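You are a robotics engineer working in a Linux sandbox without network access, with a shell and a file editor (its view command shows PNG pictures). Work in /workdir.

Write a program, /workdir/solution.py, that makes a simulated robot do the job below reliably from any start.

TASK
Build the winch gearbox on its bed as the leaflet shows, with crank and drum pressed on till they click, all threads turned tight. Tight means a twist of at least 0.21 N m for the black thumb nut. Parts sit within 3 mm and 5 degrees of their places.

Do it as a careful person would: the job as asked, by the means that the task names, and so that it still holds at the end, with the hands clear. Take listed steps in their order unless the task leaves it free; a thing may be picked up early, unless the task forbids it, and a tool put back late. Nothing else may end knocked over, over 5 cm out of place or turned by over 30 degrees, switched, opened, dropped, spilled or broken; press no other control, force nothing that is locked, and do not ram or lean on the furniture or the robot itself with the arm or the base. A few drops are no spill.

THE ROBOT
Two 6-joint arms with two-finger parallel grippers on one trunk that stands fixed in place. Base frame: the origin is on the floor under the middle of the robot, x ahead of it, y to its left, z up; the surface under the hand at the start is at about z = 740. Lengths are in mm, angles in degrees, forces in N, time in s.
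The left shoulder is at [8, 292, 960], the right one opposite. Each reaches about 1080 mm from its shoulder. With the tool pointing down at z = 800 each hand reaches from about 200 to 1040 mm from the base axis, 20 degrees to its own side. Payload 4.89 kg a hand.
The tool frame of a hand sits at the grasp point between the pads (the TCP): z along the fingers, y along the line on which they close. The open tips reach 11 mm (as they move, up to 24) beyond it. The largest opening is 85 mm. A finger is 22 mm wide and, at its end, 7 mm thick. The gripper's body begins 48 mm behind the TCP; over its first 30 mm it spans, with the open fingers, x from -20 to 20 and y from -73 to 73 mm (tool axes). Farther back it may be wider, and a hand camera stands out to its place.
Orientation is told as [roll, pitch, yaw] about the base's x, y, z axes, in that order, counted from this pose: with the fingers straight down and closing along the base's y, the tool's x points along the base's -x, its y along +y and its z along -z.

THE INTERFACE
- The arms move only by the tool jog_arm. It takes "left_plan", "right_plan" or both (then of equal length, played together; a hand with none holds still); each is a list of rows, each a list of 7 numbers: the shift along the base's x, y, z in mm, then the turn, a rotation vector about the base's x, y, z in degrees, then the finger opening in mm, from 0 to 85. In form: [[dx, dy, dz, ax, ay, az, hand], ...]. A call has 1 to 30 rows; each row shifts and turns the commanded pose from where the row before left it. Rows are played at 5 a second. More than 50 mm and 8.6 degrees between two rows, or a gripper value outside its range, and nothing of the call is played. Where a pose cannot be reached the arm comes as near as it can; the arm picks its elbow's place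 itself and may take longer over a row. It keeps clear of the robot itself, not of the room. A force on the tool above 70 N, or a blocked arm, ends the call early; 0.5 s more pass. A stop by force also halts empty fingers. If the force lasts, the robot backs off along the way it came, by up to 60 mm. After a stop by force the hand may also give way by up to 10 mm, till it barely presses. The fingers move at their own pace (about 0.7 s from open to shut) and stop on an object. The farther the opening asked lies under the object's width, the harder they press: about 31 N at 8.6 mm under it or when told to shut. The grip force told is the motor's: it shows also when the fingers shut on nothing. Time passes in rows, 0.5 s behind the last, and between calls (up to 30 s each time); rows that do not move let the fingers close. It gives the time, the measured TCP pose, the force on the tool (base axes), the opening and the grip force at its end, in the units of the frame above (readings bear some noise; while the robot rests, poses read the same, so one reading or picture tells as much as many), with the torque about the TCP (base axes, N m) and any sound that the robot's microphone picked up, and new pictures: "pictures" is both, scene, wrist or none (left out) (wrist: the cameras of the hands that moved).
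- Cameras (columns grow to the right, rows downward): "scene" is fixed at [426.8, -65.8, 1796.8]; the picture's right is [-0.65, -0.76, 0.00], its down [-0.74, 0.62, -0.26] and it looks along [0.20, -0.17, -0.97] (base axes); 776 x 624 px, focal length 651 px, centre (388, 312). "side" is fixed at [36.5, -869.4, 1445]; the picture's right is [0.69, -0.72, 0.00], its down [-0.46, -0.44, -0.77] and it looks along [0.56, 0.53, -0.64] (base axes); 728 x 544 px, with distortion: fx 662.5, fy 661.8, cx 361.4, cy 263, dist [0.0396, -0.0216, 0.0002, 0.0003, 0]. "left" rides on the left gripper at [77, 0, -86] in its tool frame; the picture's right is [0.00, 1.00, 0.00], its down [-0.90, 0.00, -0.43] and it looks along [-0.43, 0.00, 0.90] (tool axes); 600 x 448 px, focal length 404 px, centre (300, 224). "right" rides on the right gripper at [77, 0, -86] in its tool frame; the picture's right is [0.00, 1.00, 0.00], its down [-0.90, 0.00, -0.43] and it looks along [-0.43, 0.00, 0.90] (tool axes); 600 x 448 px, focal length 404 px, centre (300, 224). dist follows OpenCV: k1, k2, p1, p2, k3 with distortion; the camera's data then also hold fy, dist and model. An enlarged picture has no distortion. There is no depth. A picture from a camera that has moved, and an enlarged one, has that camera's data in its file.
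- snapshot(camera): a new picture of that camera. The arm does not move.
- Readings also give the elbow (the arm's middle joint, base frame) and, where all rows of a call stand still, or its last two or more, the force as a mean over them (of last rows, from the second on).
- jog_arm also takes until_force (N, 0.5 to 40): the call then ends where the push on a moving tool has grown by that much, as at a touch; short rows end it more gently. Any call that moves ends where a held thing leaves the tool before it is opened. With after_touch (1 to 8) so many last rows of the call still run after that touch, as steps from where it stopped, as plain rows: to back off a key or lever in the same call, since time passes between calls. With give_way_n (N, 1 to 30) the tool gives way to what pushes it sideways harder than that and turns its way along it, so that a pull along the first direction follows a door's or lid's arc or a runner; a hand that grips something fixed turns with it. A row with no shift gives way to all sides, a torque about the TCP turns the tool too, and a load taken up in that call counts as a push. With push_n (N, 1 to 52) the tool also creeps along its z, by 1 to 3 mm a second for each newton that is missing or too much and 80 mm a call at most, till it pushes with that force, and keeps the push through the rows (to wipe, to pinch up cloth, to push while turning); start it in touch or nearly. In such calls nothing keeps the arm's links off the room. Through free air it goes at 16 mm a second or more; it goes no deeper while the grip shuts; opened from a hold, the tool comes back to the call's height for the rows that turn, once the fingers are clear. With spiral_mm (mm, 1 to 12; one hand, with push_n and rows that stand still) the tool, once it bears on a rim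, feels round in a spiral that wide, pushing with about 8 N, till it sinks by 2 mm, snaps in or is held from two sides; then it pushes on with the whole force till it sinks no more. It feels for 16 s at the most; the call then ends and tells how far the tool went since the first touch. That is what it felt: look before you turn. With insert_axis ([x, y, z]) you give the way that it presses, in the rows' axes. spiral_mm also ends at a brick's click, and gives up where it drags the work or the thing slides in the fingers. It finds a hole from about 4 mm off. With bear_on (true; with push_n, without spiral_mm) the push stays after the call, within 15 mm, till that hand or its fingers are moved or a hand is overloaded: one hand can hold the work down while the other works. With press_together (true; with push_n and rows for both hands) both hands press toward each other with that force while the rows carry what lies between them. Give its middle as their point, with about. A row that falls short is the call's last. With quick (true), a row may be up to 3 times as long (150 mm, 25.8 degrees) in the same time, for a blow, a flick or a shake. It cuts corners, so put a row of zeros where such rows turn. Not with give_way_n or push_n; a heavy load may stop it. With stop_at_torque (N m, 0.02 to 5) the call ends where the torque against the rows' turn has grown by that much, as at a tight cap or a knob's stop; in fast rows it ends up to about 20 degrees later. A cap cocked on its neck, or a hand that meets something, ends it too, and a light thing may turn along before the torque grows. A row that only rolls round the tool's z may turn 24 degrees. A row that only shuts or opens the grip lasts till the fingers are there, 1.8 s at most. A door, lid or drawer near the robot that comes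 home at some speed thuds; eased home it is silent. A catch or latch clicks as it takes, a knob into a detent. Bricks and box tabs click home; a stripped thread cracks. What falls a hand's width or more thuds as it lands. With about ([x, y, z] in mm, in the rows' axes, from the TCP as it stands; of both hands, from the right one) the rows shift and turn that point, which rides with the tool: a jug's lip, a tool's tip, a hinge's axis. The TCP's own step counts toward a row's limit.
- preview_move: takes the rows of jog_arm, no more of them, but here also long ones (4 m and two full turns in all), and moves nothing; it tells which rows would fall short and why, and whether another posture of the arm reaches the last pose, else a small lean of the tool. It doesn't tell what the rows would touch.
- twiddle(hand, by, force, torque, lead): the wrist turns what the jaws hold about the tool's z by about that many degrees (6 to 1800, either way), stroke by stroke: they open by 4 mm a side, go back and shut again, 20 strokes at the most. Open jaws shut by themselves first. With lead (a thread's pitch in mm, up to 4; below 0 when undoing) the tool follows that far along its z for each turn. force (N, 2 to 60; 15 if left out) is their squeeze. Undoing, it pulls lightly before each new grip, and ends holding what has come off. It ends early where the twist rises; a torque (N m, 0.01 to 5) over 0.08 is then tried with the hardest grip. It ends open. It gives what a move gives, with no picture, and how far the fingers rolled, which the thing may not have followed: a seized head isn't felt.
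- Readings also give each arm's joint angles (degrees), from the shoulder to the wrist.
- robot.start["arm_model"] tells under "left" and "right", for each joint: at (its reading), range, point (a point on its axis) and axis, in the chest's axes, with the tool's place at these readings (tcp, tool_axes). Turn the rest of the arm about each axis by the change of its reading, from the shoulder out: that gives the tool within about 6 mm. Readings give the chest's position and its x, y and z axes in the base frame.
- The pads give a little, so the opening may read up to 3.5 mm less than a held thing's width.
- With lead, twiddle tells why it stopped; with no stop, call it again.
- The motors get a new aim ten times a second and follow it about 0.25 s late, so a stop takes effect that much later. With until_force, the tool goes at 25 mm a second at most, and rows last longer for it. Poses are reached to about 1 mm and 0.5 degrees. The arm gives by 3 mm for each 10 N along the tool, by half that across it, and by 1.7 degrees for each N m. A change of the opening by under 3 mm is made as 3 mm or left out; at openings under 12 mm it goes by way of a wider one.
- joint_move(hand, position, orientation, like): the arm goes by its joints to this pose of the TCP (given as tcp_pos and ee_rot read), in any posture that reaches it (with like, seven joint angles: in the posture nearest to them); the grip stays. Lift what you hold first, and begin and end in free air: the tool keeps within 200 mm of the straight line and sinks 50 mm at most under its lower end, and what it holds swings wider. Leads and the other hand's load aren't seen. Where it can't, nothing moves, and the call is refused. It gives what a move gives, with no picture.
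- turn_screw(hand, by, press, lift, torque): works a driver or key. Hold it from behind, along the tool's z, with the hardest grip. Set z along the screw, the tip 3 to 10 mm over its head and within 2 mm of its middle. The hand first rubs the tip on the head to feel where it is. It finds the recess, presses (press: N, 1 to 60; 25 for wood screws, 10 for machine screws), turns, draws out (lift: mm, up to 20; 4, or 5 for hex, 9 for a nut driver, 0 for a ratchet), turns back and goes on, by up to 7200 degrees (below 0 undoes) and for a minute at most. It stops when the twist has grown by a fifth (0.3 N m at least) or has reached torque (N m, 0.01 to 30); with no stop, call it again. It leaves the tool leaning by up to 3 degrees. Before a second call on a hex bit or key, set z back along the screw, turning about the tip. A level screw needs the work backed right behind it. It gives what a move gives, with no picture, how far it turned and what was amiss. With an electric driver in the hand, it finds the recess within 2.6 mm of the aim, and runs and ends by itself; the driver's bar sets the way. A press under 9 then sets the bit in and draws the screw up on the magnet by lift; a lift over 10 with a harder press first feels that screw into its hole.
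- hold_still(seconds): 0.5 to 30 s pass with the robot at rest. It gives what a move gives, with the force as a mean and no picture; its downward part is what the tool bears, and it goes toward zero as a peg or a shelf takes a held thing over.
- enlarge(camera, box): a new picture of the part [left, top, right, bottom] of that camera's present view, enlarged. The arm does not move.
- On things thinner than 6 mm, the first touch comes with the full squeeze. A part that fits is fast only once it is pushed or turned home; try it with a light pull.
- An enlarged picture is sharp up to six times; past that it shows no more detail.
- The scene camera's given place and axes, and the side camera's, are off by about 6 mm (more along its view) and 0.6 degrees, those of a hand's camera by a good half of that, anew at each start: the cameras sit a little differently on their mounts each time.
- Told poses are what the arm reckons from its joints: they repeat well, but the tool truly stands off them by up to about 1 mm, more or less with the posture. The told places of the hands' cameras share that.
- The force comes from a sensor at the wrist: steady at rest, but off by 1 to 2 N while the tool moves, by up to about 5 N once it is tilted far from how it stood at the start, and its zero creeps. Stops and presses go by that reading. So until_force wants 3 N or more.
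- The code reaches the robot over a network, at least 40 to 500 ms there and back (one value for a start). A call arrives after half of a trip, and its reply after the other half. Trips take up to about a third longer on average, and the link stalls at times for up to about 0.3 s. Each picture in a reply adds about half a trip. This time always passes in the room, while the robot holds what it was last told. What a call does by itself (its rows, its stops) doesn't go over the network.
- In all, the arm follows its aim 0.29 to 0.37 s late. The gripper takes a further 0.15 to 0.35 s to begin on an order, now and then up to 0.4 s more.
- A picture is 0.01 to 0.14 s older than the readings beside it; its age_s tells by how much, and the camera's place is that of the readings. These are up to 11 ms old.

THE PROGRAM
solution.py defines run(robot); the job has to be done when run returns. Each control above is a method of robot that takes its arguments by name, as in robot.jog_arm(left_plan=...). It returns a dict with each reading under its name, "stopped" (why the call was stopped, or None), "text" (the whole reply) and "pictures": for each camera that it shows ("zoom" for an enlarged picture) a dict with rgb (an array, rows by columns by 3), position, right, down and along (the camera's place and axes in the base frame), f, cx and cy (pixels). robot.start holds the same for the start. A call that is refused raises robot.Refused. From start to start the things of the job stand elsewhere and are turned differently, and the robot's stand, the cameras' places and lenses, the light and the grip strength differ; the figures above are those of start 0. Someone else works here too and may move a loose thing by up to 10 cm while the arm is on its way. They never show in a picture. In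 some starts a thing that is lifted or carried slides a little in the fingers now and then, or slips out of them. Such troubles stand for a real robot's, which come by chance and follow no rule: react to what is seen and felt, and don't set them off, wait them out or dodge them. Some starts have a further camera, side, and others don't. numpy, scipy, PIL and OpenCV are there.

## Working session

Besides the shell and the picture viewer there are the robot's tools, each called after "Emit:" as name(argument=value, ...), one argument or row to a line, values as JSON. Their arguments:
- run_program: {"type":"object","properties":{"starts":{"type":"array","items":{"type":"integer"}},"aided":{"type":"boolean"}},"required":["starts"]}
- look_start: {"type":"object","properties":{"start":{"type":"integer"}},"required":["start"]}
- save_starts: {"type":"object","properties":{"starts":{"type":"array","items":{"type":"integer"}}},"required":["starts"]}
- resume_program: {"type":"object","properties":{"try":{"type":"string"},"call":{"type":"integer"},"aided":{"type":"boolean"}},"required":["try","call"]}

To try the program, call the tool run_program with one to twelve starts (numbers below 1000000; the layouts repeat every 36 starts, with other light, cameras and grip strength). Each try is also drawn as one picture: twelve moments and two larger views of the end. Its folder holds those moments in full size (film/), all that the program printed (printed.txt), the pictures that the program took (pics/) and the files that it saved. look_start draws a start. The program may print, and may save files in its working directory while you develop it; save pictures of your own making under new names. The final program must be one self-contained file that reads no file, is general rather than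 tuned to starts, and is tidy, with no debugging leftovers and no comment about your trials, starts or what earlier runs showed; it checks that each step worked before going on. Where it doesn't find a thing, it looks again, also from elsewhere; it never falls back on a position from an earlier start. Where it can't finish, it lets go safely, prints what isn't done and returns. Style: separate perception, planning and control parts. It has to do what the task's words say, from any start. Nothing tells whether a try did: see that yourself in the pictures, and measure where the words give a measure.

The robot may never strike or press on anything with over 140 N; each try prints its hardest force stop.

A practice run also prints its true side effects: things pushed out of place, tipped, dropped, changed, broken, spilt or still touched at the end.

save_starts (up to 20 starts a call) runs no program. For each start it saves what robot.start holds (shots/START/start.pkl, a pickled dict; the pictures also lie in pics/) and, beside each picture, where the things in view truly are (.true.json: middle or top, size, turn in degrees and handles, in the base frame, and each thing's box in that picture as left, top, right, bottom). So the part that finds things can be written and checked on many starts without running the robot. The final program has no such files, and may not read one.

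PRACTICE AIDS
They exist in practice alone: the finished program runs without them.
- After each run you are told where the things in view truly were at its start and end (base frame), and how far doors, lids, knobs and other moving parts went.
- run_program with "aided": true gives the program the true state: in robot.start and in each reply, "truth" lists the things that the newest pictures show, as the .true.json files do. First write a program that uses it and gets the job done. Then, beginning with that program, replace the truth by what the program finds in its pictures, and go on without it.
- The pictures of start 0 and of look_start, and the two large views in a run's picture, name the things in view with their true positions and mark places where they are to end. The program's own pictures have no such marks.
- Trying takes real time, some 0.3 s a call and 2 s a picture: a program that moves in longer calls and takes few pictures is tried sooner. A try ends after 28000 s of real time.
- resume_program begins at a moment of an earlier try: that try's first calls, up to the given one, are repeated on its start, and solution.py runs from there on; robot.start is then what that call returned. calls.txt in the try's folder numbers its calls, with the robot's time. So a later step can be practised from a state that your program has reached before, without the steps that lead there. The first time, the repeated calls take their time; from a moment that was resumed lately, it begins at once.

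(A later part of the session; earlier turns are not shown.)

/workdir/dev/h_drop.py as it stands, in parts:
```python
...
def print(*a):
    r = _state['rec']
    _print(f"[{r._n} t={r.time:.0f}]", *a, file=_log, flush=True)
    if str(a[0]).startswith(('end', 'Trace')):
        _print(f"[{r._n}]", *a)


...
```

Emit:
run_program(
  starts=[10,25,32,33,34,35,8,62,43,42,65,66],
  aided=true,
)

```text
start 10: the program ran to its end; ended at 1435 s after 427 calls; force stops 0; side effects: none; picture: runs/018_start10/film.png
truly, at the start (base frame, mm): steel axle middle [855.0, 19.0, 775.0], turned -92.0 degrees; steel axle middle [854.0, -11.0, 775.0], turned -92.0 degrees; steel axle middle [853.0, -41.0, 775.0], turned -92.0 degrees; steel axle middle [853.0, -71.0, 775.0], turned -92.0 degrees; short spacer middle [986.0, -393.0, 745.0], turned 55.0 degrees; long spacer middle [733.0, -336.0, 750.0], turned -136.0 degrees; crank pinion middle [781.0, -105.0, 767.0], turned -24.0 degrees; double gear middle [686.0, -180.0, 749.0], turned 164.0 degrees; double gear middle [1010.0, 76.0, 749.0], turned 129.0 degrees; drum gear middle [973.0, -31.0, 757.0], turned 138.0 degrees; bearing bridge middle [994.0, -222.0, 756.0], turned -77.0 degrees; black thumb nut middle [773.0, -263.0, 747.0], turned 171.0 degrees; black thumb nut middle [938.0, -560.0, 747.0], turned 164.0 degrees; hand crank middle [765.0, -544.0, 760.0], turned 120.0 degrees; string drum middle [944.0, -486.0, 754.0], turned -18.0 degrees; axle block middle [854.0, -26.0, 751.0], turned -92.0 degrees
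truly, at the end (base frame, mm): steel axle middle [882.0, -307.0, 782.0], turned -18.0 degrees; steel axle middle [882.0, -269.0, 782.0], turned -92.0 degrees; steel axle middle [882.0, -231.0, 782.0], turned -91.0 degrees; steel axle middle [882.0, -192.0, 782.0], turned -91.0 degrees; short spacer middle [882.0, -269.0, 775.0], turned 56.0 degrees; long spacer middle [882.0, -307.0, 780.0], turned -135.0 degrees; crank pinion middle [882.0, -192.0, 797.0], turned -22.0 degrees; double gear middle [882.0, -231.0, 779.0], turned 161.0 degrees; double gear middle [882.0, -269.0, 789.0], turned 95.0 degrees; drum gear middle [882.0, -307.0, 807.0], turned 139.0 degrees; bearing bridge middle [882.0, -250.0, 805.0], turned -90.0 degrees; black thumb nut middle [882.0, -142.0, 816.0], turned 141.0 degrees; black thumb nut middle [882.0, -358.0, 816.0], turned 142.0 degrees; hand crank middle [882.0, -202.0, 831.0], turned -91.0 degrees; string drum middle [882.0, -307.0, 825.0], turned -17.0 degrees
[116] axle 4: it is not on its seat
[130] axle 4: it is no longer where it was seen
[144] axle 4: it is no longer where it was seen
[158] axle 4: it is no longer where it was seen
[172] axle 4: it is no longer where it was seen
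[186] axle 4: it is no longer where it was seen
[268] second double gear: the fingers did not close on it
[282] second double gear: there is no way to take it
[427] end, 0 to do, cpu 86, t 1435

start 25: the program ran to its end; ended at 1041 s after 294 calls; force stops 0; side effects: none; picture: runs/018_start25/film.png
truly, at the start (base frame, mm): steel axle middle [658.0, -123.0, 775.0], turned -82.0 degrees; steel axle middle [662.0, -153.0, 775.0], turned -82.0 degrees; steel axle middle [666.0, -183.0, 775.0], turned -82.0 degrees; steel axle middle [670.0, -212.0, 775.0], turned -82.0 degrees; short spacer middle [854.0, -545.0, 745.0], turned 53.0 degrees; long spacer middle [842.0, -715.0, 750.0], turned -57.0 degrees; crank pinion middle [997.0, 14.0, 767.0], turned 170.0 degrees; double gear middle [610.0, -47.0, 749.0], turned -72.0 degrees; double gear middle [807.0, -134.0, 749.0], turned 152.0 degrees; drum gear middle [861.0, -23.0, 757.0], turned -23.0 degrees; bearing bridge middle [906.0, -271.0, 756.0], turned -88.0 degrees; black thumb nut middle [876.0, -606.0, 747.0], turned 139.0 degrees; black thumb nut middle [712.0, -622.0, 747.0], turned -112.0 degrees; hand crank middle [640.0, -367.0, 760.0], turned -75.0 degrees; string drum middle [797.0, -558.0, 754.0], turned 82.0 degrees; axle block middle [664.0, -168.0, 751.0], turned -82.0 degrees
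truly, at the end (base frame, mm): steel axle middle [783.0, -407.0, 782.0], turned -76.0 degrees; steel axle middle [782.0, -369.0, 782.0], turned -76.0 degrees; steel axle middle [782.0, -331.0, 782.0], turned -77.0 degrees; steel axle middle [782.0, -293.0, 782.0], turned -77.0 degrees; short spacer middle [782.0, -369.0, 775.0], turned 53.0 degrees; long spacer middle [782.0, -407.0, 780.0], turned -58.0 degrees; crank pinion middle [782.0, -293.0, 797.0], turned 170.0 degrees; double gear middle [783.0, -331.0, 779.0], turned -74.0 degrees; double gear middle [782.0, -369.0, 789.0], turned 150.0 degrees; drum gear middle [783.0, -407.0, 807.0], turned -25.0 degrees; bearing bridge middle [783.0, -350.0, 805.0], turned -90.0 degrees; black thumb nut middle [782.0, -458.0, 816.0], turned 111.0 degrees; black thumb nut middle [782.0, -242.0, 816.0], turned -136.0 degrees; hand crank middle [782.0, -303.0, 831.0], turned -91.0 degrees; string drum middle [783.0, -407.0, 825.0], turned 81.0 degrees
[294] end, 0 to do, cpu 47, t 1041

start 32: the program ran to its end; ended at 1007 s after 300 calls; force stops 0; side effects: none; picture: runs/018_start32/film.png
truly, at the start (base frame, mm): steel axle middle [746.0, 9.0, 775.0], turned -87.0 degrees; steel axle middle [747.0, -21.0, 775.0], turned -87.0 degrees; steel axle middle [749.0, -51.0, 775.0], turned -87.0 degrees; steel axle middle [750.0, -81.0, 775.0], turned -87.0 degrees; short spacer middle [975.0, -560.0, 745.0], turned -6.0 degrees; long spacer middle [776.0, -437.0, 750.0], turned -118.0 degrees; crank pinion middle [927.0, -15.0, 767.0], turned -92.0 degrees; double gear middle [649.0, -146.0, 749.0], turned -167.0 degrees; double gear middle [965.0, 160.0, 749.0], turned -100.0 degrees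; drum gear middle [823.0, 0.0, 757.0], turned -107.0 degrees; bearing bridge middle [893.0, -208.0, 756.0], turned -77.0 degrees; black thumb nut middle [671.0, -221.0, 747.0], turned 56.0 degrees; black thumb nut middle [784.0, -511.0, 747.0], turned 47.0 degrees; hand crank middle [916.0, -410.0, 760.0], turned -103.0 degrees; string drum middle [870.0, -511.0, 754.0], turned -39.0 degrees; axle block middle [748.0, -36.0, 751.0], turned -87.0 degrees
truly, at the end (base frame, mm): steel axle middle [782.0, -307.0, 782.0], turned -88.0 degrees; steel axle middle [782.0, -269.0, 782.0], turned -78.0 degrees; steel axle middle [782.0, -231.0, 782.0], turned -91.0 degrees; steel axle middle [782.0, -192.0, 782.0], turned -91.0 degrees; short spacer middle [782.0, -269.0, 775.0], turned 0.0 degrees; long spacer middle [783.0, -307.0, 780.0], turned -121.0 degrees; crank pinion middle [782.0, -192.0, 797.0], turned -11.0 degrees; double gear middle [782.0, -231.0, 779.0], turned 155.0 degrees; double gear middle [782.0, -269.0, 789.0], turned -85.0 degrees; drum gear middle [782.0, -307.0, 807.0], turned -108.0 degrees; bearing bridge middle [782.0, -250.0, 805.0], turned -90.0 degrees; black thumb nut middle [782.0, -142.0, 816.0], turned 33.0 degrees; black thumb nut middle [782.0, -358.0, 816.0], turned 23.0 degrees; hand crank middle [783.0, -202.0, 831.0], turned -90.0 degrees; string drum middle [782.0, -307.0, 825.0], turned -39.0 degrees
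[269] crank: it is no longer where it was seen
[300] end, 0 to do, cpu 50, t 1006

start 33: the program ran to its end; ended at 1003 s after 276 calls; force stops 0; side effects: none; picture: runs/018_start33/film.png
truly, at the start (base frame, mm): steel axle middle [697.0, -35.0, 775.0], turned -98.0 degrees; steel axle middle [693.0, -65.0, 775.0], turned -98.0 degrees; steel axle middle [688.0, -94.0, 775.0], turned -98.0 degrees; steel axle middle [684.0, -124.0, 775.0], turned -98.0 degrees; short spacer middle [803.0, -196.0, 745.0], turned 17.0 degrees; long spacer middle [815.0, -395.0, 750.0], turned 140.0 degrees; crank pinion middle [596.0, -340.0, 767.0], turned 14.0 degrees; double gear middle [842.0, -56.0, 749.0], turned 116.0 degrees; double gear middle [982.0, -40.0, 749.0], turned -18.0 degrees; drum gear middle [605.0, -219.0, 757.0], turned 41.0 degrees; bearing bridge middle [877.0, -257.0, 756.0], turned -81.0 degrees; black thumb nut middle [639.0, -447.0, 747.0], turned 177.0 degrees; black thumb nut middle [727.0, -477.0, 747.0], turned -43.0 degrees; hand crank middle [916.0, -529.0, 760.0], turned -83.0 degrees; string drum middle [911.0, -633.0, 754.0], turned 173.0 degrees; axle block middle [691.0, -79.0, 751.0], turned -98.0 degrees
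truly, at the end (base frame, mm): steel axle middle [733.0, -357.0, 782.0], turned -107.0 degrees; steel axle middle [732.0, -319.0, 782.0], turned -101.0 degrees; steel axle middle [732.0, -281.0, 782.0], turned -103.0 degrees; steel axle middle [732.0, -242.0, 782.0], turned -103.0 degrees; short spacer middle [732.0, -319.0, 775.0], turned -18.0 degrees; long spacer middle [733.0, -357.0, 780.0], turned 163.0 degrees; crank pinion middle [733.0, -243.0, 797.0], turned 9.0 degrees; double gear middle [732.0, -280.0, 779.0], turned 112.0 degrees; double gear middle [732.0, -318.0, 789.0], turned 26.0 degrees; drum gear middle [733.0, -357.0, 807.0], turned 36.0 degrees; bearing bridge middle [733.0, -299.0, 805.0], turned -90.0 degrees; black thumb nut middle [732.0, -192.0, 816.0], turned 153.0 degrees; black thumb nut middle [732.0, -408.0, 816.0], turned -67.0 degrees; hand crank middle [732.0, -253.0, 831.0], turned -91.0 degrees; string drum middle [733.0, -357.0, 825.0], turned 175.0 degrees
[276] end, 0 to do, cpu 44, t 1003

start 34: the program ran to its end; ended at 961 s after 285 calls; force stops 0; side effects: none; picture: runs/018_start34/film.png
truly, at the start (base frame, mm): steel axle middle [674.0, -94.0, 775.0], turned -125.0 degrees; steel axle middle [657.0, -118.0, 775.0], turned -125.0 degrees; steel axle middle [639.0, -143.0, 775.0], turned -125.0 degrees; steel axle middle [622.0, -167.0, 775.0], turned -125.0 degrees; short spacer middle [599.0, -386.0, 745.0], turned 101.0 degrees; long spacer middle [835.0, -582.0, 750.0], turned -38.0 degrees; crank pinion middle [671.0, -29.0, 767.0], turned 93.0 degrees; double gear middle [687.0, 67.0, 749.0], turned -29.0 degrees; double gear middle [998.0, 32.0, 749.0], turned -171.0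 degrees; drum gear middle [860.0, 67.0, 757.0], turned 89.0 degrees; bearing bridge middle [904.0, -216.0, 756.0], turned -86.0 degrees; black thumb nut middle [870.0, -427.0, 747.0], turned 167.0 degrees; black thumb nut middle [898.0, -528.0, 747.0], turned 15.0 degrees; hand crank middle [772.0, -515.0, 760.0], turned 18.0 degrees; string drum middle [700.0, -405.0, 754.0], turned -76.0 degrees; axle block middle [648.0, -130.0, 751.0], turned -125.0 degrees
truly, at the end (base frame, mm): steel axle middle [782.0, -307.0, 782.0], turned -135.0 degrees; steel axle middle [782.0, -269.0, 782.0], turned -120.0 degrees; steel axle middle [782.0, -231.0, 782.0], turned -122.0 degrees; steel axle middle [782.0, -193.0, 782.0], turned -122.0 degrees; short spacer middle [782.0, -269.0, 775.0], turned 102.0 degrees; long spacer middle [782.0, -307.0, 780.0], turned -38.0 degrees; crank pinion middle [782.0, -193.0, 797.0], turned 88.0 degrees; double gear middle [782.0, -231.0, 779.0], turned -34.0 degrees; double gear middle [783.0, -269.0, 789.0], turned -169.0 degrees; drum gear middle [783.0, -307.0, 807.0], turned 90.0 degrees; bearing bridge middle [783.0, -250.0, 805.0], turned -90.0 degrees; black thumb nut middle [782.0, -142.0, 816.0], turned 145.0 degrees; black thumb nut middle [782.0, -358.0, 816.0], turned -6.0 degrees; hand crank middle [782.0, -203.0, 831.0], turned -91.0 degrees; string drum middle [783.0, -307.0, 825.0], turned -76.0 degrees
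[285] end, 0 to do, cpu 45, t 961

start 35: the program ran to its end; ended at 924 s after 273 calls; force stops 0; side effects: none; picture: runs/018_start35/film.png
truly, at the start (base frame, mm): steel axle middle [603.0, -54.0, 775.0], turned -124.0 degrees; steel axle middle [587.0, -79.0, 775.0], turned -124.0 degrees; steel axle middle [570.0, -104.0, 775.0], turned -124.0 degrees; steel axle middle [554.0, -129.0, 775.0], turned -124.0 degrees; short spacer middle [603.0, -323.0, 745.0], turned 103.0 degrees; long spacer middle [898.0, -487.0, 750.0], turned 155.0 degrees; crank pinion middle [583.0, -369.0, 767.0], turned 71.0 degrees; double gear middle [677.0, 33.0, 749.0], turned 11.0 degrees; double gear middle [881.0, -61.0, 749.0], turned 92.0 degrees; drum gear middle [982.0, -90.0, 757.0], turned -132.0 degrees; bearing bridge middle [861.0, -242.0, 756.0], turned -90.0 degrees; black thumb nut middle [825.0, -435.0, 747.0], turned 54.0 degrees; black thumb nut middle [659.0, -379.0, 747.0], turned -135.0 degrees; hand crank middle [826.0, -530.0, 760.0], turned -33.0 degrees; string drum middle [647.0, -454.0, 754.0], turned -94.0 degrees; axle block middle [578.0, -92.0, 751.0], turned -124.0 degrees
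truly, at the end (base frame, mm): steel axle middle [732.0, -357.0, 782.0], turned -123.0 degrees; steel axle middle [732.0, -319.0, 782.0], turned -121.0 degrees; steel axle middle [732.0, -281.0, 782.0], turned -121.0 degrees; steel axle middle [732.0, -243.0, 782.0], turned -120.0 degrees; short spacer middle [732.0, -319.0, 775.0], turned 104.0 degrees; long spacer middle [732.0, -357.0, 780.0], turned 154.0 degrees; crank pinion middle [732.0, -243.0, 797.0], turned 71.0 degrees; double gear middle [732.0, -280.0, 779.0], turned 12.0 degrees; double gear middle [732.0, -319.0, 789.0], turned 92.0 degrees; drum gear middle [732.0, -356.0, 807.0], turned -127.0 degrees; bearing bridge middle [732.0, -300.0, 805.0], turned -90.0 degrees; black thumb nut middle [732.0, -408.0, 816.0], turned 30.0 degrees; black thumb nut middle [732.0, -192.0, 816.0], turned -162.0 degrees; hand crank middle [732.0, -253.0, 831.0], turned -90.0 degrees; string drum middle [732.0, -356.0, 825.0], turned -94.0 degrees
[273] end, 0 to do, cpu 43, t 924

start 8: the program ran to its end; ended at 995 s after 290 calls; force stops 0; side effects: none; picture: runs/018_start8/film.png
truly, at the start (base frame, mm): steel axle middle [734.0, -9.0, 775.0], turned -84.0 degrees; steel axle middle [737.0, -39.0, 775.0], turned -84.0 degrees; steel axle middle [740.0, -68.0, 775.0], turned -84.0 degrees; steel axle middle [744.0, -98.0, 775.0], turned -84.0 degrees; short spacer middle [808.0, -485.0, 745.0], turned -125.0 degrees; long spacer middle [738.0, -575.0, 750.0], turned -135.0 degrees; crank pinion middle [825.0, -65.0, 767.0], turned 138.0 degrees; double gear middle [944.0, -9.0, 749.0], turned 116.0 degrees; double gear middle [1015.0, 98.0, 749.0], turned 88.0 degrees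; drum gear middle [661.0, 30.0, 757.0], turned 24.0 degrees; bearing bridge middle [974.0, -193.0, 756.0], turned -86.0 degrees; black thumb nut middle [673.0, -145.0, 747.0], turned 131.0 degrees; black thumb nut middle [681.0, -358.0, 747.0], turned -61.0 degrees; hand crank middle [736.0, -352.0, 760.0], turned 88.0 degrees; string drum middle [959.0, -448.0, 754.0], turned 31.0 degrees; axle block middle [739.0, -54.0, 751.0], turned -84.0 degrees
truly, at the end (base frame, mm): steel axle middle [832.0, -307.0, 782.0], turned -75.0 degrees; steel axle middle [832.0, -269.0, 782.0], turned -88.0 degrees; steel axle middle [832.0, -231.0, 782.0], turned -90.0 degrees; steel axle middle [832.0, -193.0, 782.0], turned -89.0 degrees; short spacer middle [832.0, -269.0, 775.0], turned -123.0 degrees; long spacer middle [832.0, -307.0, 780.0], turned -135.0 degrees; crank pinion middle [832.0, -192.0, 797.0], turned 129.0 degrees; double gear middle [833.0, -231.0, 779.0], turned 162.0 degrees; double gear middle [832.0, -269.0, 789.0], turned 85.0 degrees; drum gear middle [832.0, -307.0, 807.0], turned 24.0 degrees; bearing bridge middle [832.0, -250.0, 805.0], turned -90.0 degrees; black thumb nut middle [832.0, -358.0, 816.0], turned 107.0 degrees; black thumb nut middle [832.0, -142.0, 816.0], turned -81.0 degrees; hand crank middle [833.0, -202.0, 831.0], turned -88.0 degrees; string drum middle [832.0, -307.0, 825.0], turned 32.0 degrees
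[290] end, 0 to do, cpu 47, t 995

start 62: the program ran to its end; ended at 1087 s after 290 calls; force stops 0; side effects: none; picture: runs/018_start62/film.png
truly, at the start (base frame, mm): steel axle middle [722.0, 73.0, 775.0], turned -58.0 degrees; steel axle middle [738.0, 47.0, 775.0], turned -58.0 degrees; steel axle middle [754.0, 22.0, 775.0], turned -58.0 degrees; steel axle middle [770.0, -4.0, 775.0], turned -58.0 degrees; short spacer middle [759.0, -462.0, 745.0], turned 13.0 degrees; long spacer middle [637.0, -161.0, 750.0], turned 70.0 degrees; crank pinion middle [636.0, 78.0, 767.0], turned -116.0 degrees; double gear middle [533.0, -114.0, 749.0], turned 127.0 degrees; double gear middle [890.0, -39.0, 749.0], turned -2.0 degrees; drum gear middle [922.0, 118.0, 757.0], turned 21.0 degrees; bearing bridge middle [827.0, -282.0, 756.0], turned -89.0 degrees; black thumb nut middle [842.0, -464.0, 747.0], turned 104.0 degrees; black thumb nut middle [699.0, -448.0, 747.0], turned 5.0 degrees; hand crank middle [1025.0, -444.0, 760.0], turned 87.0 degrees; string drum middle [553.0, -326.0, 754.0], turned 74.0 degrees; red thumb nut middle [817.0, 310.0, 855.0], turned -90.0 degrees
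truly, at the end (base frame, mm): steel axle middle [732.0, -307.0, 782.0], turned -60.0 degrees; steel axle middle [732.0, -269.0, 782.0], turned -68.0 degrees; steel axle middle [732.0, -192.0, 782.0], turned -61.0 degrees; steel axle middle [732.0, -231.0, 782.0], turned -61.0 degrees; short spacer middle [732.0, -269.0, 775.0], turned 14.0 degrees; long spacer middle [732.0, -307.0, 780.0], turned 70.0 degrees; crank pinion middle [733.0, -192.0, 797.0], turned -120.0 degrees; double gear middle [732.0, -231.0, 779.0], turned 122.0 degrees; double gear middle [732.0, -268.0, 789.0], turned 41.0 degrees; drum gear middle [733.0, -307.0, 807.0], turned 25.0 degrees; bearing bridge middle [732.0, -250.0, 805.0], turned -90.0 degrees; black thumb nut middle [732.0, -358.0, 816.0], turned 67.0 degrees; black thumb nut middle [732.0, -142.0, 816.0], turned -19.0 degrees; hand crank middle [733.0, -202.0, 831.0], turned -90.0 degrees; string drum middle [733.0, -307.0, 825.0], turned 74.0 degrees
[290] end, 0 to do, cpu 54, t 1087

start 43: the program ran to its end; ended at 952 s after 283 calls; force stops 0; side effects: none; picture: runs/018_start43/film.png
truly, at the start (base frame, mm): steel axle middle [865.0, 22.0, 775.0], turned -123.0 degrees; steel axle middle [848.0, -3.0, 775.0], turned -123.0 degrees; steel axle middle [832.0, -29.0, 775.0], turned -123.0 degrees; steel axle middle [816.0, -54.0, 775.0], turned -123.0 degrees; short spacer middle [920.0, -551.0, 745.0], turned -113.0 degrees; long spacer middle [745.0, -371.0, 750.0], turned 6.0 degrees; crank pinion middle [733.0, -143.0, 767.0], turned 159.0 degrees; double gear middle [645.0, -4.0, 749.0], turned 1.0 degrees; double gear middle [738.0, -211.0, 749.0], turned 2.0 degrees; drum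 gear middle [964.0, 38.0, 757.0], turned 65.0 degrees; bearing bridge middle [963.0, -192.0, 756.0], turned -102.0 degrees; black thumb nut middle [729.0, -461.0, 747.0], turned 107.0 degrees; black thumb nut middle [874.0, -445.0, 747.0], turned -70.0 degrees; hand crank middle [1046.0, -507.0, 760.0], turned -154.0 degrees; string drum middle [856.0, -514.0, 754.0], turned -123.0 degrees
truly, at the end (base frame, mm): steel axle middle [833.0, -307.0, 782.0], turned -124.0 degrees; steel axle middle [832.0, -269.0, 782.0], turned -124.0 degrees; steel axle middle [832.0, -231.0, 782.0], turned -121.0 degrees; steel axle middle [832.0, -193.0, 782.0], turned -123.0 degrees; short spacer middle [833.0, -269.0, 775.0], turned -118.0 degrees; long spacer middle [833.0, -307.0, 780.0], turned 7.0 degrees; crank pinion middle [832.0, -193.0, 797.0], turned 112.0 degrees; double gear middle [833.0, -269.0, 789.0], turned 1.0 degrees; double gear middle [832.0, -231.0, 779.0], turned 26.0 degrees; drum gear middle [833.0, -307.0, 807.0], turned 66.0 degrees; bearing bridge middle [833.0, -250.0, 805.0], turned -90.0 degrees; black thumb nut middle [832.0, -142.0, 816.0], turned 86.0 degrees; black thumb nut middle [832.0, -358.0, 816.0], turned -92.0 degrees; hand crank middle [833.0, -203.0, 831.0], turned -90.0 degrees; string drum middle [833.0, -307.0, 825.0], turned -123.0 degrees
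[283] end, 0 to do, cpu 43, t 952

start 42: the program ran to its end; ended at 1005 s after 299 calls; force stops 0; side effects: none; picture: runs/018_start42/film.png
truly, at the start (base frame, mm): steel axle middle [574.0, 58.0, 775.0], turned -117.0 degrees; steel axle middle [560.0, 32.0, 775.0], turned -117.0 degrees; steel axle middle [547.0, 5.0, 775.0], turned -117.0 degrees; steel axle middle [533.0, -22.0, 775.0], turned -117.0 degrees; short spacer middle [497.0, -546.0, 745.0], turned -10.0 degrees; long spacer middle [702.0, -363.0, 750.0], turned -15.0 degrees; crank pinion middle [445.0, -13.0, 767.0], turned -142.0 degrees; double gear middle [342.0, -38.0, 749.0], turned 176.0 degrees; double gear middle [405.0, -280.0, 749.0], turned 76.0 degrees; drum gear middle [779.0, 26.0, 757.0], turned -28.0 degrees; bearing bridge middle [630.0, -318.0, 756.0], turned -100.0 degrees; black thumb nut middle [646.0, -528.0, 747.0], turned 34.0 degrees; black thumb nut middle [677.0, -599.0, 747.0], turned 82.0 degrees; hand crank middle [419.0, -609.0, 760.0], turned -27.0 degrees; string drum middle [303.0, -350.0, 754.0], turned 153.0 degrees; red thumb nut middle [617.0, 310.0, 855.0], turned -90.0 degrees
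truly, at the end (base frame, mm): steel axle middle [532.0, -307.0, 782.0], turned -119.0 degrees; steel axle middle [532.0, -269.0, 782.0], turned -124.0 degrees; steel axle middle [532.0, -231.0, 782.0], turned -117.0 degrees; steel axle middle [532.0, -193.0, 782.0], turned -124.0 degrees; short spacer middle [532.0, -269.0, 775.0], turned -20.0 degrees; long spacer middle [532.0, -307.0, 780.0], turned -15.0 degrees; crank pinion middle [532.0, -192.0, 797.0], turned 176.0 degrees; double gear middle [532.0, -269.0, 789.0], turned 178.0 degrees; double gear middle [532.0, -231.0, 779.0], turned 139.0 degrees; drum gear middle [532.0, -307.0, 807.0], turned -27.0 degrees; bearing bridge middle [532.0, -250.0, 805.0], turned -90.0 degrees; black thumb nut middle [532.0, -142.0, 816.0], turned 11.0 degrees; black thumb nut middle [532.0, -358.0, 816.0], turned 65.0 degrees; hand crank middle [532.0, -202.0, 831.0], turned -89.0 degrees; string drum middle [532.0, -307.0, 825.0], turned 153.0 degrees; red thumb nut middle [617.0, 530.0, 855.0], turned -90.0 degrees
[154] first double gear: the fingers did not close on it
[299] end, 0 to do, cpu 46, t 1004

start 65: the program ran to its end; ended at 972 s after 278 calls; force stops 0; side effects: none; picture: runs/018_start65/film.png
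truly, at the start (base frame, mm): steel axle middle [710.0, 12.0, 775.0], turned -78.0 degrees; steel axle middle [717.0, -17.0, 775.0], turned -78.0 degrees; steel axle middle [723.0, -47.0, 775.0], turned -78.0 degrees; steel axle middle [729.0, -76.0, 775.0], turned -78.0 degrees; short spacer middle [647.0, -222.0, 745.0], turned 18.0 degrees; long spacer middle [607.0, -484.0, 750.0], turned 139.0 degrees; crank pinion middle [577.0, -107.0, 767.0], turned 126.0 degrees; double gear middle [495.0, -108.0, 749.0], turned 122.0 degrees; double gear middle [835.0, -34.0, 749.0], turned -130.0 degrees; drum gear middle [695.0, 96.0, 757.0], turned -127.0 degrees; bearing bridge middle [864.0, -279.0, 756.0], turned -110.0 degrees; black thumb nut middle [584.0, -392.0, 747.0], turned 167.0 degrees; black thumb nut middle [693.0, -421.0, 747.0], turned 82.0 degrees; hand crank middle [891.0, -594.0, 760.0], turned 91.0 degrees; string drum middle [831.0, -482.0, 754.0], turned -95.0 degrees; axle block middle [720.0, -32.0, 751.0], turned -78.0 degrees
truly, at the end (base frame, mm): steel axle middle [732.0, -307.0, 782.0], turned -75.0 degrees; steel axle middle [732.0, -269.0, 782.0], turned -74.0 degrees; steel axle middle [732.0, -231.0, 782.0], turned -73.0 degrees; steel axle middle [732.0, -192.0, 782.0], turned -74.0 degrees; short spacer middle [732.0, -269.0, 775.0], turned 24.0 degrees; long spacer middle [732.0, -307.0, 780.0], turned 139.0 degrees; crank pinion middle [732.0, -192.0, 797.0], turned 129.0 degrees; double gear middle [732.0, -231.0, 779.0], turned 128.0 degrees; double gear middle [733.0, -269.0, 789.0], turned -129.0 degrees; drum gear middle [733.0, -307.0, 807.0], turned -126.0 degrees; bearing bridge middle [732.0, -250.0, 805.0],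 turned -90.0 degrees; black thumb nut middle [732.0, -142.0, 816.0], turned 142.0 degrees; black thumb nut middle [732.0, -358.0, 816.0], turned 58.0 degrees; hand crank middle [732.0, -202.0, 831.0], turned -89.0 degrees; string drum middle [733.0, -307.0, 825.0], turned -95.0 degrees
[278] end, 0 to do, cpu 44, t 972

start 66: the program ran to its end; ended at 1147 s after 354 calls; force stops 0; side effects: none; picture: runs/018_start66/film.png
truly, at the start (base frame, mm): steel axle middle [808.0, 21.0, 775.0], turned -92.0 degrees; steel axle middle [807.0, -9.0, 775.0], turned -92.0 degrees; steel axle middle [806.0, -39.0, 775.0], turned -92.0 degrees; steel axle middle [805.0, -69.0, 775.0], turned -92.0 degrees; short spacer middle [818.0, -435.0, 745.0], turned 103.0 degrees; long spacer middle [941.0, -402.0, 750.0], turned 89.0 degrees; crank pinion middle [727.0, -3.0, 767.0], turned -165.0 degrees; double gear middle [722.0, 88.0, 749.0], turned 174.0 degrees; double gear middle [917.0, 26.0, 749.0], turned -170.0 degrees; drum gear middle [826.0, 100.0, 757.0], turned 134.0 degrees; bearing bridge middle [946.0, -214.0, 756.0], turned -83.0 degrees; black thumb nut middle [710.0, -240.0, 747.0], turned 175.0 degrees; black thumb nut middle [717.0, -424.0, 747.0], turned -148.0 degrees; hand crank middle [767.0, -182.0, 760.0], turned 92.0 degrees; string drum middle [839.0, -529.0, 754.0], turned -65.0 degrees; axle block middle [807.0, -24.0, 751.0], turned -92.0 degrees
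truly, at the end (base frame, mm): steel axle middle [832.0, -307.0, 782.0], turned 102.0 degrees; steel axle middle [832.0, -269.0, 782.0], turned -77.0 degrees; steel axle middle [832.0, -231.0, 782.0], turned -82.0 degrees; steel axle middle [832.0, -193.0, 782.0], turned -94.0 degrees; short spacer middle [832.0, -269.0, 775.0], turned 93.0 degrees; long spacer middle [832.0, -307.0, 780.0], turned 87.0 degrees; crank pinion middle [832.0, -193.0, 797.0], turned -135.0 degrees; double gear middle [832.0, -231.0, 779.0], turned 164.0 degrees; double gear middle [832.0, -269.0, 789.0], turned -105.0 degrees; drum gear middle [832.0, -307.0, 807.0], turned 133.0 degrees; bearing bridge middle [832.0, -250.0, 805.0], turned -90.0 degrees; black thumb nut middle [832.0, -358.0, 816.0], turned 153.0 degrees; black thumb nut middle [832.0, -142.0, 816.0], turned -171.0 degrees; hand crank middle [833.0, -203.0, 831.0], turned -89.0 degrees; string drum middle [832.0, -307.0, 825.0], turned -65.0 degrees
[99] axle 4: stopped in row 13 (right hand): the held thing left the tool; the commanded pose is now the measured one
[118] axle 4: stopped in row 10 (right hand): the held thing left the tool; the commanded pose is now the measured one
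[236] bridge: stopped in row 10 (right hand): the held thing left the tool; the commanded pose is now the measured one
[244] bridge: it is not on its seat
[354] end, 0 to do, cpu 60, t 1147
```

```bash
cd /workdir && python3 dev/show.py 018_start10 99 215 "axle" | grep -vE "view>send" | python3 -c "
import sys,re
p=None
for l in sys.stdin:
    if '[(' in l:
        s=l[l.index('[('):]
        s=re.sub(r'\(\[882.0, -(193|192|231|269).0, 782.0\], [-0-9.]+, 0\),? ?','',s)
        if s!=p: print(l[:l.index('[(')],s.strip())
        p=s
    else: print(l.rstrip()[:170])
"
```

```text
99 r pick>grip 1r[0 0 0 0 0 0]0  -> 845.8 14.5 800.8 | 0 0 29 w 8.0 F -0 0 0
100 r place>lower>travel 19r[-132 -127 13 0 0 6]0  -> 714.2 -113.3 814.3 | 0 0 35 w 7.7 F -0 0 0
101 r place>lower>travel 18r[162 -202 26 0 0 25]0  -> 874.6 -314.7 838.9 | 1 0 60 w 8.8 F -5 2 -1
102 r place>lower>feel 12r[2 -0 -36 -0 -1 0]0 until_=8.0 -> 877.7 -313.9 822.2 | -1 -0 60 w 8.0 F -0 0 1 row 9: touch; the commanded pose now lies on the row's line, as f
103 r place>lower>press 8r[0 0 0 0 0 0]0 push_n=10 -> 878.3 -313.4 820.6 | -1 -0 60 w 8.0 F 1 3 10
104 r place>lower>feel 5r[0 0 -18 0 1 0]0 until_=8.0 -> 877.9 -314.6 800.5 | 0 0 60 w 8.0 F -2 0 7
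105 r place>release>grip 1r[0 0 0 0 0 0]18  -> 877.9 -314.8 800.6 | 0 0 60 w 17.7 F -0 0 1
106 r place>release>back_off 7r[1 0 75 0 0 0]18  -> 878.5 -314.3 872.2 | 0 0 60 w 17.7 F -0 0 -1
107 r place>release>back_off 4r[0 -0 3 0 0 0]18  -> 878.5 -314.4 875.2 | 0 0 60 w 17.7 F -0 0 -0
108 _seat>height_on_pin>look  [([872.0, -325.0, 769.0], -47.0, 63), ]
129 r pick>send>travel 4r[14 31 -6 4 -3 0]30  -> 884.7 -302.4 870.5 | 0 -10 -120 w 29.6 F 1 -0 0
143 r pick>send>travel 28r[24 44 -9 12 20 178]30  -> 894.5 -287.6 866.2 | 0 20 58 w 29.6 F 1 -0 0
157 r pick>send>travel 5r[22 43 -5 -3 2 -1]30  -> 893.0 -289.1 871.3 | -0 -19 -121 w 30.4 F 0 -1 -0
171 r pick>send>travel 28r[23 42 -8 10 18 179]30  -> 891.6 -289.7 869.6 | -0 17 60 w 29.6 F 1 -1 1
185 r pick>send>travel 7r[34 42 -56 -12 -7 -7]30  -> 881.8 -272.8 867.7 | 14 -21 -132 w 30.4 F 2 0 1
199 r pick>send>travel 27r[5 52 -6 2 19 169]30  -> 874.9 -279.4 869.2 | -14 10 50 w 29.9 F 1 1 -0
201 r pick 5r[2 -11 -33 -0 0 -0]30  -> 877.0 -291.0 837.0 | -14 11 50 w 29.9 F 0 0 0
202 r pick>feel 13r[3 -11 -39 0 0 0]30 until_=8.0 -> 880.5 -302.5 797.5 | -14 11 50 w 29.9 F -0 0 -1
203 r pick>grip 1r[0 0 0 0 0 0]0  -> 880.5 -302.4 797.4 | -14 11 50 w 8.0 F 0 0 -1
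204 r place>lower>travel 16r[0 -9 95 26 -9 17]0  -> 880.0 -311.6 893.3 | -8 -16 67 w 8.0 F 0 1 -1
205 r place>lower>travel 16r[0 -12 -44 37 -1 28]0  -> 879.9 -323.4 849.6 | 0 -53 90 w 8.0 F 0 -2 2
206 r place>lower>feel 12r[1 0 -37 -0 -0 -0]0 until_=8.0 -> 881.7 -323.3 816.1 | 0 -52 90 w 8.0 F 0 -1 4 row 12: touch; the commanded pose now lies on the row's line, as 
207 r place>release>grip 1r[0 0 0 0 0 0]18  -> 881.2 -324.0 816.0 | 0 -52 90 w 18.4 F -0 -1 2
208 r place>release>back_off 7r[0 -59 46 0 0 0]18  -> 881.2 -383.2 862.0 | 0 -52 90 w 18.4 F 0 -2 2
209 _seat>height_on_pin>look  [([882.0, -307.0, 782.0], -18.0, 0), ]
212 r pick>send>travel 8r[78 -73 -56 3 4 -25]38  -> 979.6 -387.4 842.6 | 0 -7 -45 w 38.1 F -0 0 -0
214 r pick 5r[2 -3 -35 -0 -0 0]38  -> 982.7 -390.6 807.2 | 0 -8 -45 w 38.1 F -0 0 -0
215 r pick>feel 13r[3 -4 -39 -0 0 0]38 until_=8.0 -> 984.6 -394.5 768.3 | -0 -8 -45 w 38.1 F 0 1 -0
```

```bash
cd /workdir && cat > dev/tl.sh <<'E'
#!/bin/bash
# tl.sh run a b name
cd /workdir; python3 dev/show.py $1 $2 $3 "$4" | grep -vE "view>send" | python3 -c "
import sys,re
p=None
for l in sys.stdin:
    if '[(' in l:
        s=l[l.index('[('):]
        if s!=p: print(l[:l.index('[(')],s.strip()[:230])
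        p=s
    elif not l.rstrip().endswith('[]'): print(l.rstrip()[:150])
"
E
chmod +x dev/tl.sh; dev/tl.sh 018_start42 148 170 "double gear"; echo; dev/tl.sh 018_start10 250 300 "double gear"; echo; dev/tl.sh 018_start66 92 120 "xaxle";  dev/tl.sh 018_start66 228 262 "bridge"
```

```text
148 r pick>send>travel 8r[-137 -70 -62 11 4 -10]51  -> 404.2 -282.2 848.9 | 0 -0 -75 w 51.1 F 1 0 -0
149 pick>look  [([342.0, -38.0, 749.0], 176.0, 0), ([405.0, -280.0, 749.0], 76.0, 0)]
150 r pick 5r[1 2 -35 0 0 -0]51  -> 405.1 -280.5 814.5 | 0 -0 -75 w 51.1 F -1 0 1
151 r pick>feel 13r[0 0 -40 0 0 0]51 until_=8.0 -> 405.0 -280.7 774.3 | -0 -0 -75 w 51.1 F 0 -0 0
152 r pick>grip 1r[0 0 0 0 0 0]0  -> 405.0 -280.7 774.4 | -0 -0 -75 w 0.0 F -0 -0 0
153 r pick>grip 1r[0 0 0 0 0 0]51  -> 405.0 -280.7 774.4 | -0 -0 -75 w 51.1 F 0 -0 0
154 r pick>back_off 7r[0 0 75 0 0 0]51  -> 404.8 -280.7 847.9 | -0 -0 -75 w 51.1 F -1 0 -0
156 find><genexpr>>view>look  [([342.0, -38.0, 749.0], 176.0, 0), ([395.0, -375.0, 749.0], 83.0, 0)]
167 r pick>send>travel 25r[-0 -1 -25 7 8 159]51  -> 399.2 -373.4 849.3 | -0 -0 39 w 51.1 F -1 -0 1
169 r pick 5r[-0 1 -35 0 0 0]51  -> 399.0 -372.0 814.3 | 0 0 39 w 51.1 F -1 0 1
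170 r pick>feel 13r[-0 -0 -40 -0 -0 0]51 until_=8.0 -> 398.5 -371.3 773.9 | 0 0 39 w 51.1 F -1 0 1

250 pick>look  [([686.0, -180.0, 749.0], 164.0, 0), ([1010.0, 76.0, 749.0], 129.0, 0)]
251 r pick 5r[-0 0 -35 -0 -0 0]51  -> 683.9 -180.5 812.9 | -0 0 75 w 51.2 F 0 1 0
252 r pick>feel 12r[1 -0 -39 0 0 0]51 until_=8.0 -> 685.5 -180.6 775.1 | -0 0 75 w 51.2 F 0 0 -0
253 r pick>grip 1r[0 0 0 0 0 0]0  -> 685.3 -180.5 775.2 | 0 0 75 w 29.6 F 0 -0 1
254 r place>lower>travel 19r[196 -50 86 -0 -0 0]0  -> 881.7 -230.6 860.3 | 0 0 75 w 29.6 F 0 -0 0
255 r place>lower>feel 20r[-1 -0 -60 0 -0 -0]0 until_=8.0 -> 881.6 -230.7 805.6 | 0 0 75 w 29.6 F 0 0 1 row 20: touch; the commanded pose now lies on 
256 r place>release>grip 1r[0 0 0 0 0 0]39  -> 881.5 -230.7 805.6 | 0 0 75 w 39.3 F 0 0 -0
257 r place>release>back_off 7r[0 -0 75 0 0 0]39  -> 881.6 -230.8 880.1 | 0 0 75 w 39.3 F 0 -0 -1
258 _seat>height_on_pin>look  [([882.0, -230.0, 779.0], 164.0, 0), ([1010.0, 76.0, 749.0], 129.0, 0)]
261 r pick>send>park>travel 18r[-448 -356 244 4 12 35]85  -> 449.9 -599.4 1119.9 | 0 0 -0 w 85.2 F 1 0 -0
262 l pick>send>travel 20r[550 -405 -278 -0 -30 0]51  -> 968.5 74.9 840.3 | 0 -30 0 w 51.2 F 0 3 -1
264 l pick 5r[18 -0 -29 -0 -0 -0]51  -> 987.2 75.2 811.7 | -0 -30 0 w 51.2 F 0 3 -1
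265 l pick>feel 13r[19 -1 -35 0 0 -0]51 until_=8.0 -> 1006.5 74.8 775.8 | 0 -30 0 w 51.2 F -0 3 -1
266 l pick>grip 1r[0 0 0 0 0 0]0  -> 1006.4 74.9 776.2 | 0 -30 0 w 0.0 F -0 3 -0
267 l pick>grip 1r[0 0 0 0 0 0]51  -> 1006.4 74.9 776.2 | 0 -30 0 w 50.8 F 0 3 -1
268 l pick>back_off 7r[-38 -0 65 0 0 0]51  -> 969.3 75.0 841.2 | 0 -30 0 w 50.8 F -0 2 -1
271 find><genexpr>>view>look  [([882.0, -230.0, 779.0], 164.0, 0), ([1055.0, 13.0, 749.0], 124.0, 0)]
296 r pick>send>park>travel 23r[-546 -612 258 -0 39 -0]85  -> 449.6 -599.5 1120.3 | 0 -0 -0 w 85.2 F 1 1 0
297 l pick>send>travel 18r[326 -245 -172 -18 20 85]51  -> 746.0 234.8 948.5 | 0 30 85 w 50.8 F 0 0 -0
298 l pick>send>travel 17r[245 -184 -129 -19 -10 64]51  -> 992.2 50.2 819.9 | 0 52 149 w 50.8 F 1 4 -2
300 l pick 5r[23 -14 -22 0 -0 0]51  -> 1014.8 37.5 797.3 | 0 52 149 w 50.8 F 2 4 -2

94 r pick>send>travel 11r[-42 277 -21 -9 8 25]30  -> 806.6 21.5 875.9 | 0 -0 60 w 29.7 F 0 -1 0
96 r pick 5r[0 -1 -35 -0 0 0]30  -> 807.0 20.4 841.5 | 0 -0 60 w 29.7 F 0 -0 0
97 r pick>feel 13r[-0 0 -40 -0 0 0]30 until_=8.0 -> 807.2 20.6 800.9 | -0 0 60 w 29.7 F 0 -0 0
98 r pick>grip 1r[0 0 0 0 0 0]0  -> 807.3 20.7 801.7 | -0 0 60 w 8.1 F -0 0 1
99 r place>lower>travel 20r[-201 -275 13 -0 -0 -0]0  -> 703.2 -120.4 814.3 | -0 0 60 w 0.0 F -0 -1 0 row 13: the held thing left the tool
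100 r let_go>grip 1r[0 0 0 0 0 0]18  -> 703.1 -120.5 814.3 | -0 0 60 w 17.9 F 0 -0 0
113 r pick>send>travel 15r[-44 -69 -58 51 -32 -4]30  -> 691.5 -145.9 818.8 | -0 45 -124 w 30.0 F 0 -1 1
115 r pick 5r[13 21 -25 -0 -0 -0]30  -> 704.3 -124.6 794.4 | 0 45 -123 w 30.0 F -0 -1 1
116 r pick>feel 13r[16 23 -29 0 0 -0]30 until_=8.0 -> 720.4 -101.1 765.8 | 0 45 -124 w 30.0 F -0 -1 1
117 r pick>grip 1r[0 0 0 0 0 0]0  -> 720.4 -101.1 765.8 | 0 45 -124 w 8.1 F -0 -1 1
118 r place>lower>travel 22r[-79 -179 35 -15 6 23]0  -> 659.9 -211.0 784.0 | 0 45 -124 w 0.0 F 1 -0 0 row 10: the held thing left the tool
119 r let_go>grip 1r[0 0 0 0 0 0]18  -> 660.0 -211.4 783.9 | 0 45 -124 w 17.9 F -0 -0 0
228 _seat>height_on_pin>look  [([946.0, -214.0, 756.0], -83.0, 0), ([946.0, -214.0, 746.0], -83.0, 0)]
231 r pick>send>travel 14r[94 88 -63 -9 6 78]52  -> 944.4 -211.0 847.7 | 0 -0 97 w 52.4 F 0 -0 1
233 r pick 5r[1 1 -34 -0 -0 -0]52  -> 945.4 -210.2 813.4 | 0 -0 97 w 52.4 F 0 -0 1
234 r pick>feel 13r[-0 1 -40 -0 -0 -0]52 until_=8.0 -> 945.4 -207.6 773.7 | -0 0 96 w 52.4 F 0 -1 1
235 r pick>grip 1r[0 0 0 0 0 0]0  -> 945.5 -207.6 773.9 | -0 0 96 w 30.0 F 0 -0 1
236 r place>lower>travel 16r[-114 -35 87 -0 0 -7]0  -> 867.8 -232.3 855.7 | -0 0 92 w 0.0 F 0 -0 0 row 10: the held thing left the tool
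237 r let_go>grip 1r[0 0 0 0 0 0]40  -> 867.8 -232.2 855.6 | -0 0 92 w 40.0 F 0 -0 1
238 _seat>height_on_pin>look  [([908.0, -227.0, 744.0], -82.0, 0), ([963.0, -212.0, 746.0], -80.0, 0)]
257 r pick>send>travel 10r[8 5 -160 -2 1 38]40  -> 908.2 -231.2 840.6 | 0 0 -83 w 40.0 F 0 0 1
259 r pick 5r[-1 -0 -34 -0 0 -0]40  -> 906.6 -231.7 806.4 | 0 0 -83 w 40.0 F 0 0 1
260 r pick>feel 13r[1 0 -40 -0 0 -0]40 until_=8.0 -> 907.1 -231.3 768.3 | -1 0 -83 w 40.0 F -0 -0 4
261 r pick>grip 1r[0 0 0 0 0 0]0  -> 907.0 -231.5 769.0 | -0 0 -83 w 30.0 F -1 -0 7
262 r place>lower>travel 16r[-76 -23 99 0 -0 -8]0  -> 830.9 -253.6 864.7 | -0 -0 -90 w 30.0 F 1 0 -0
```

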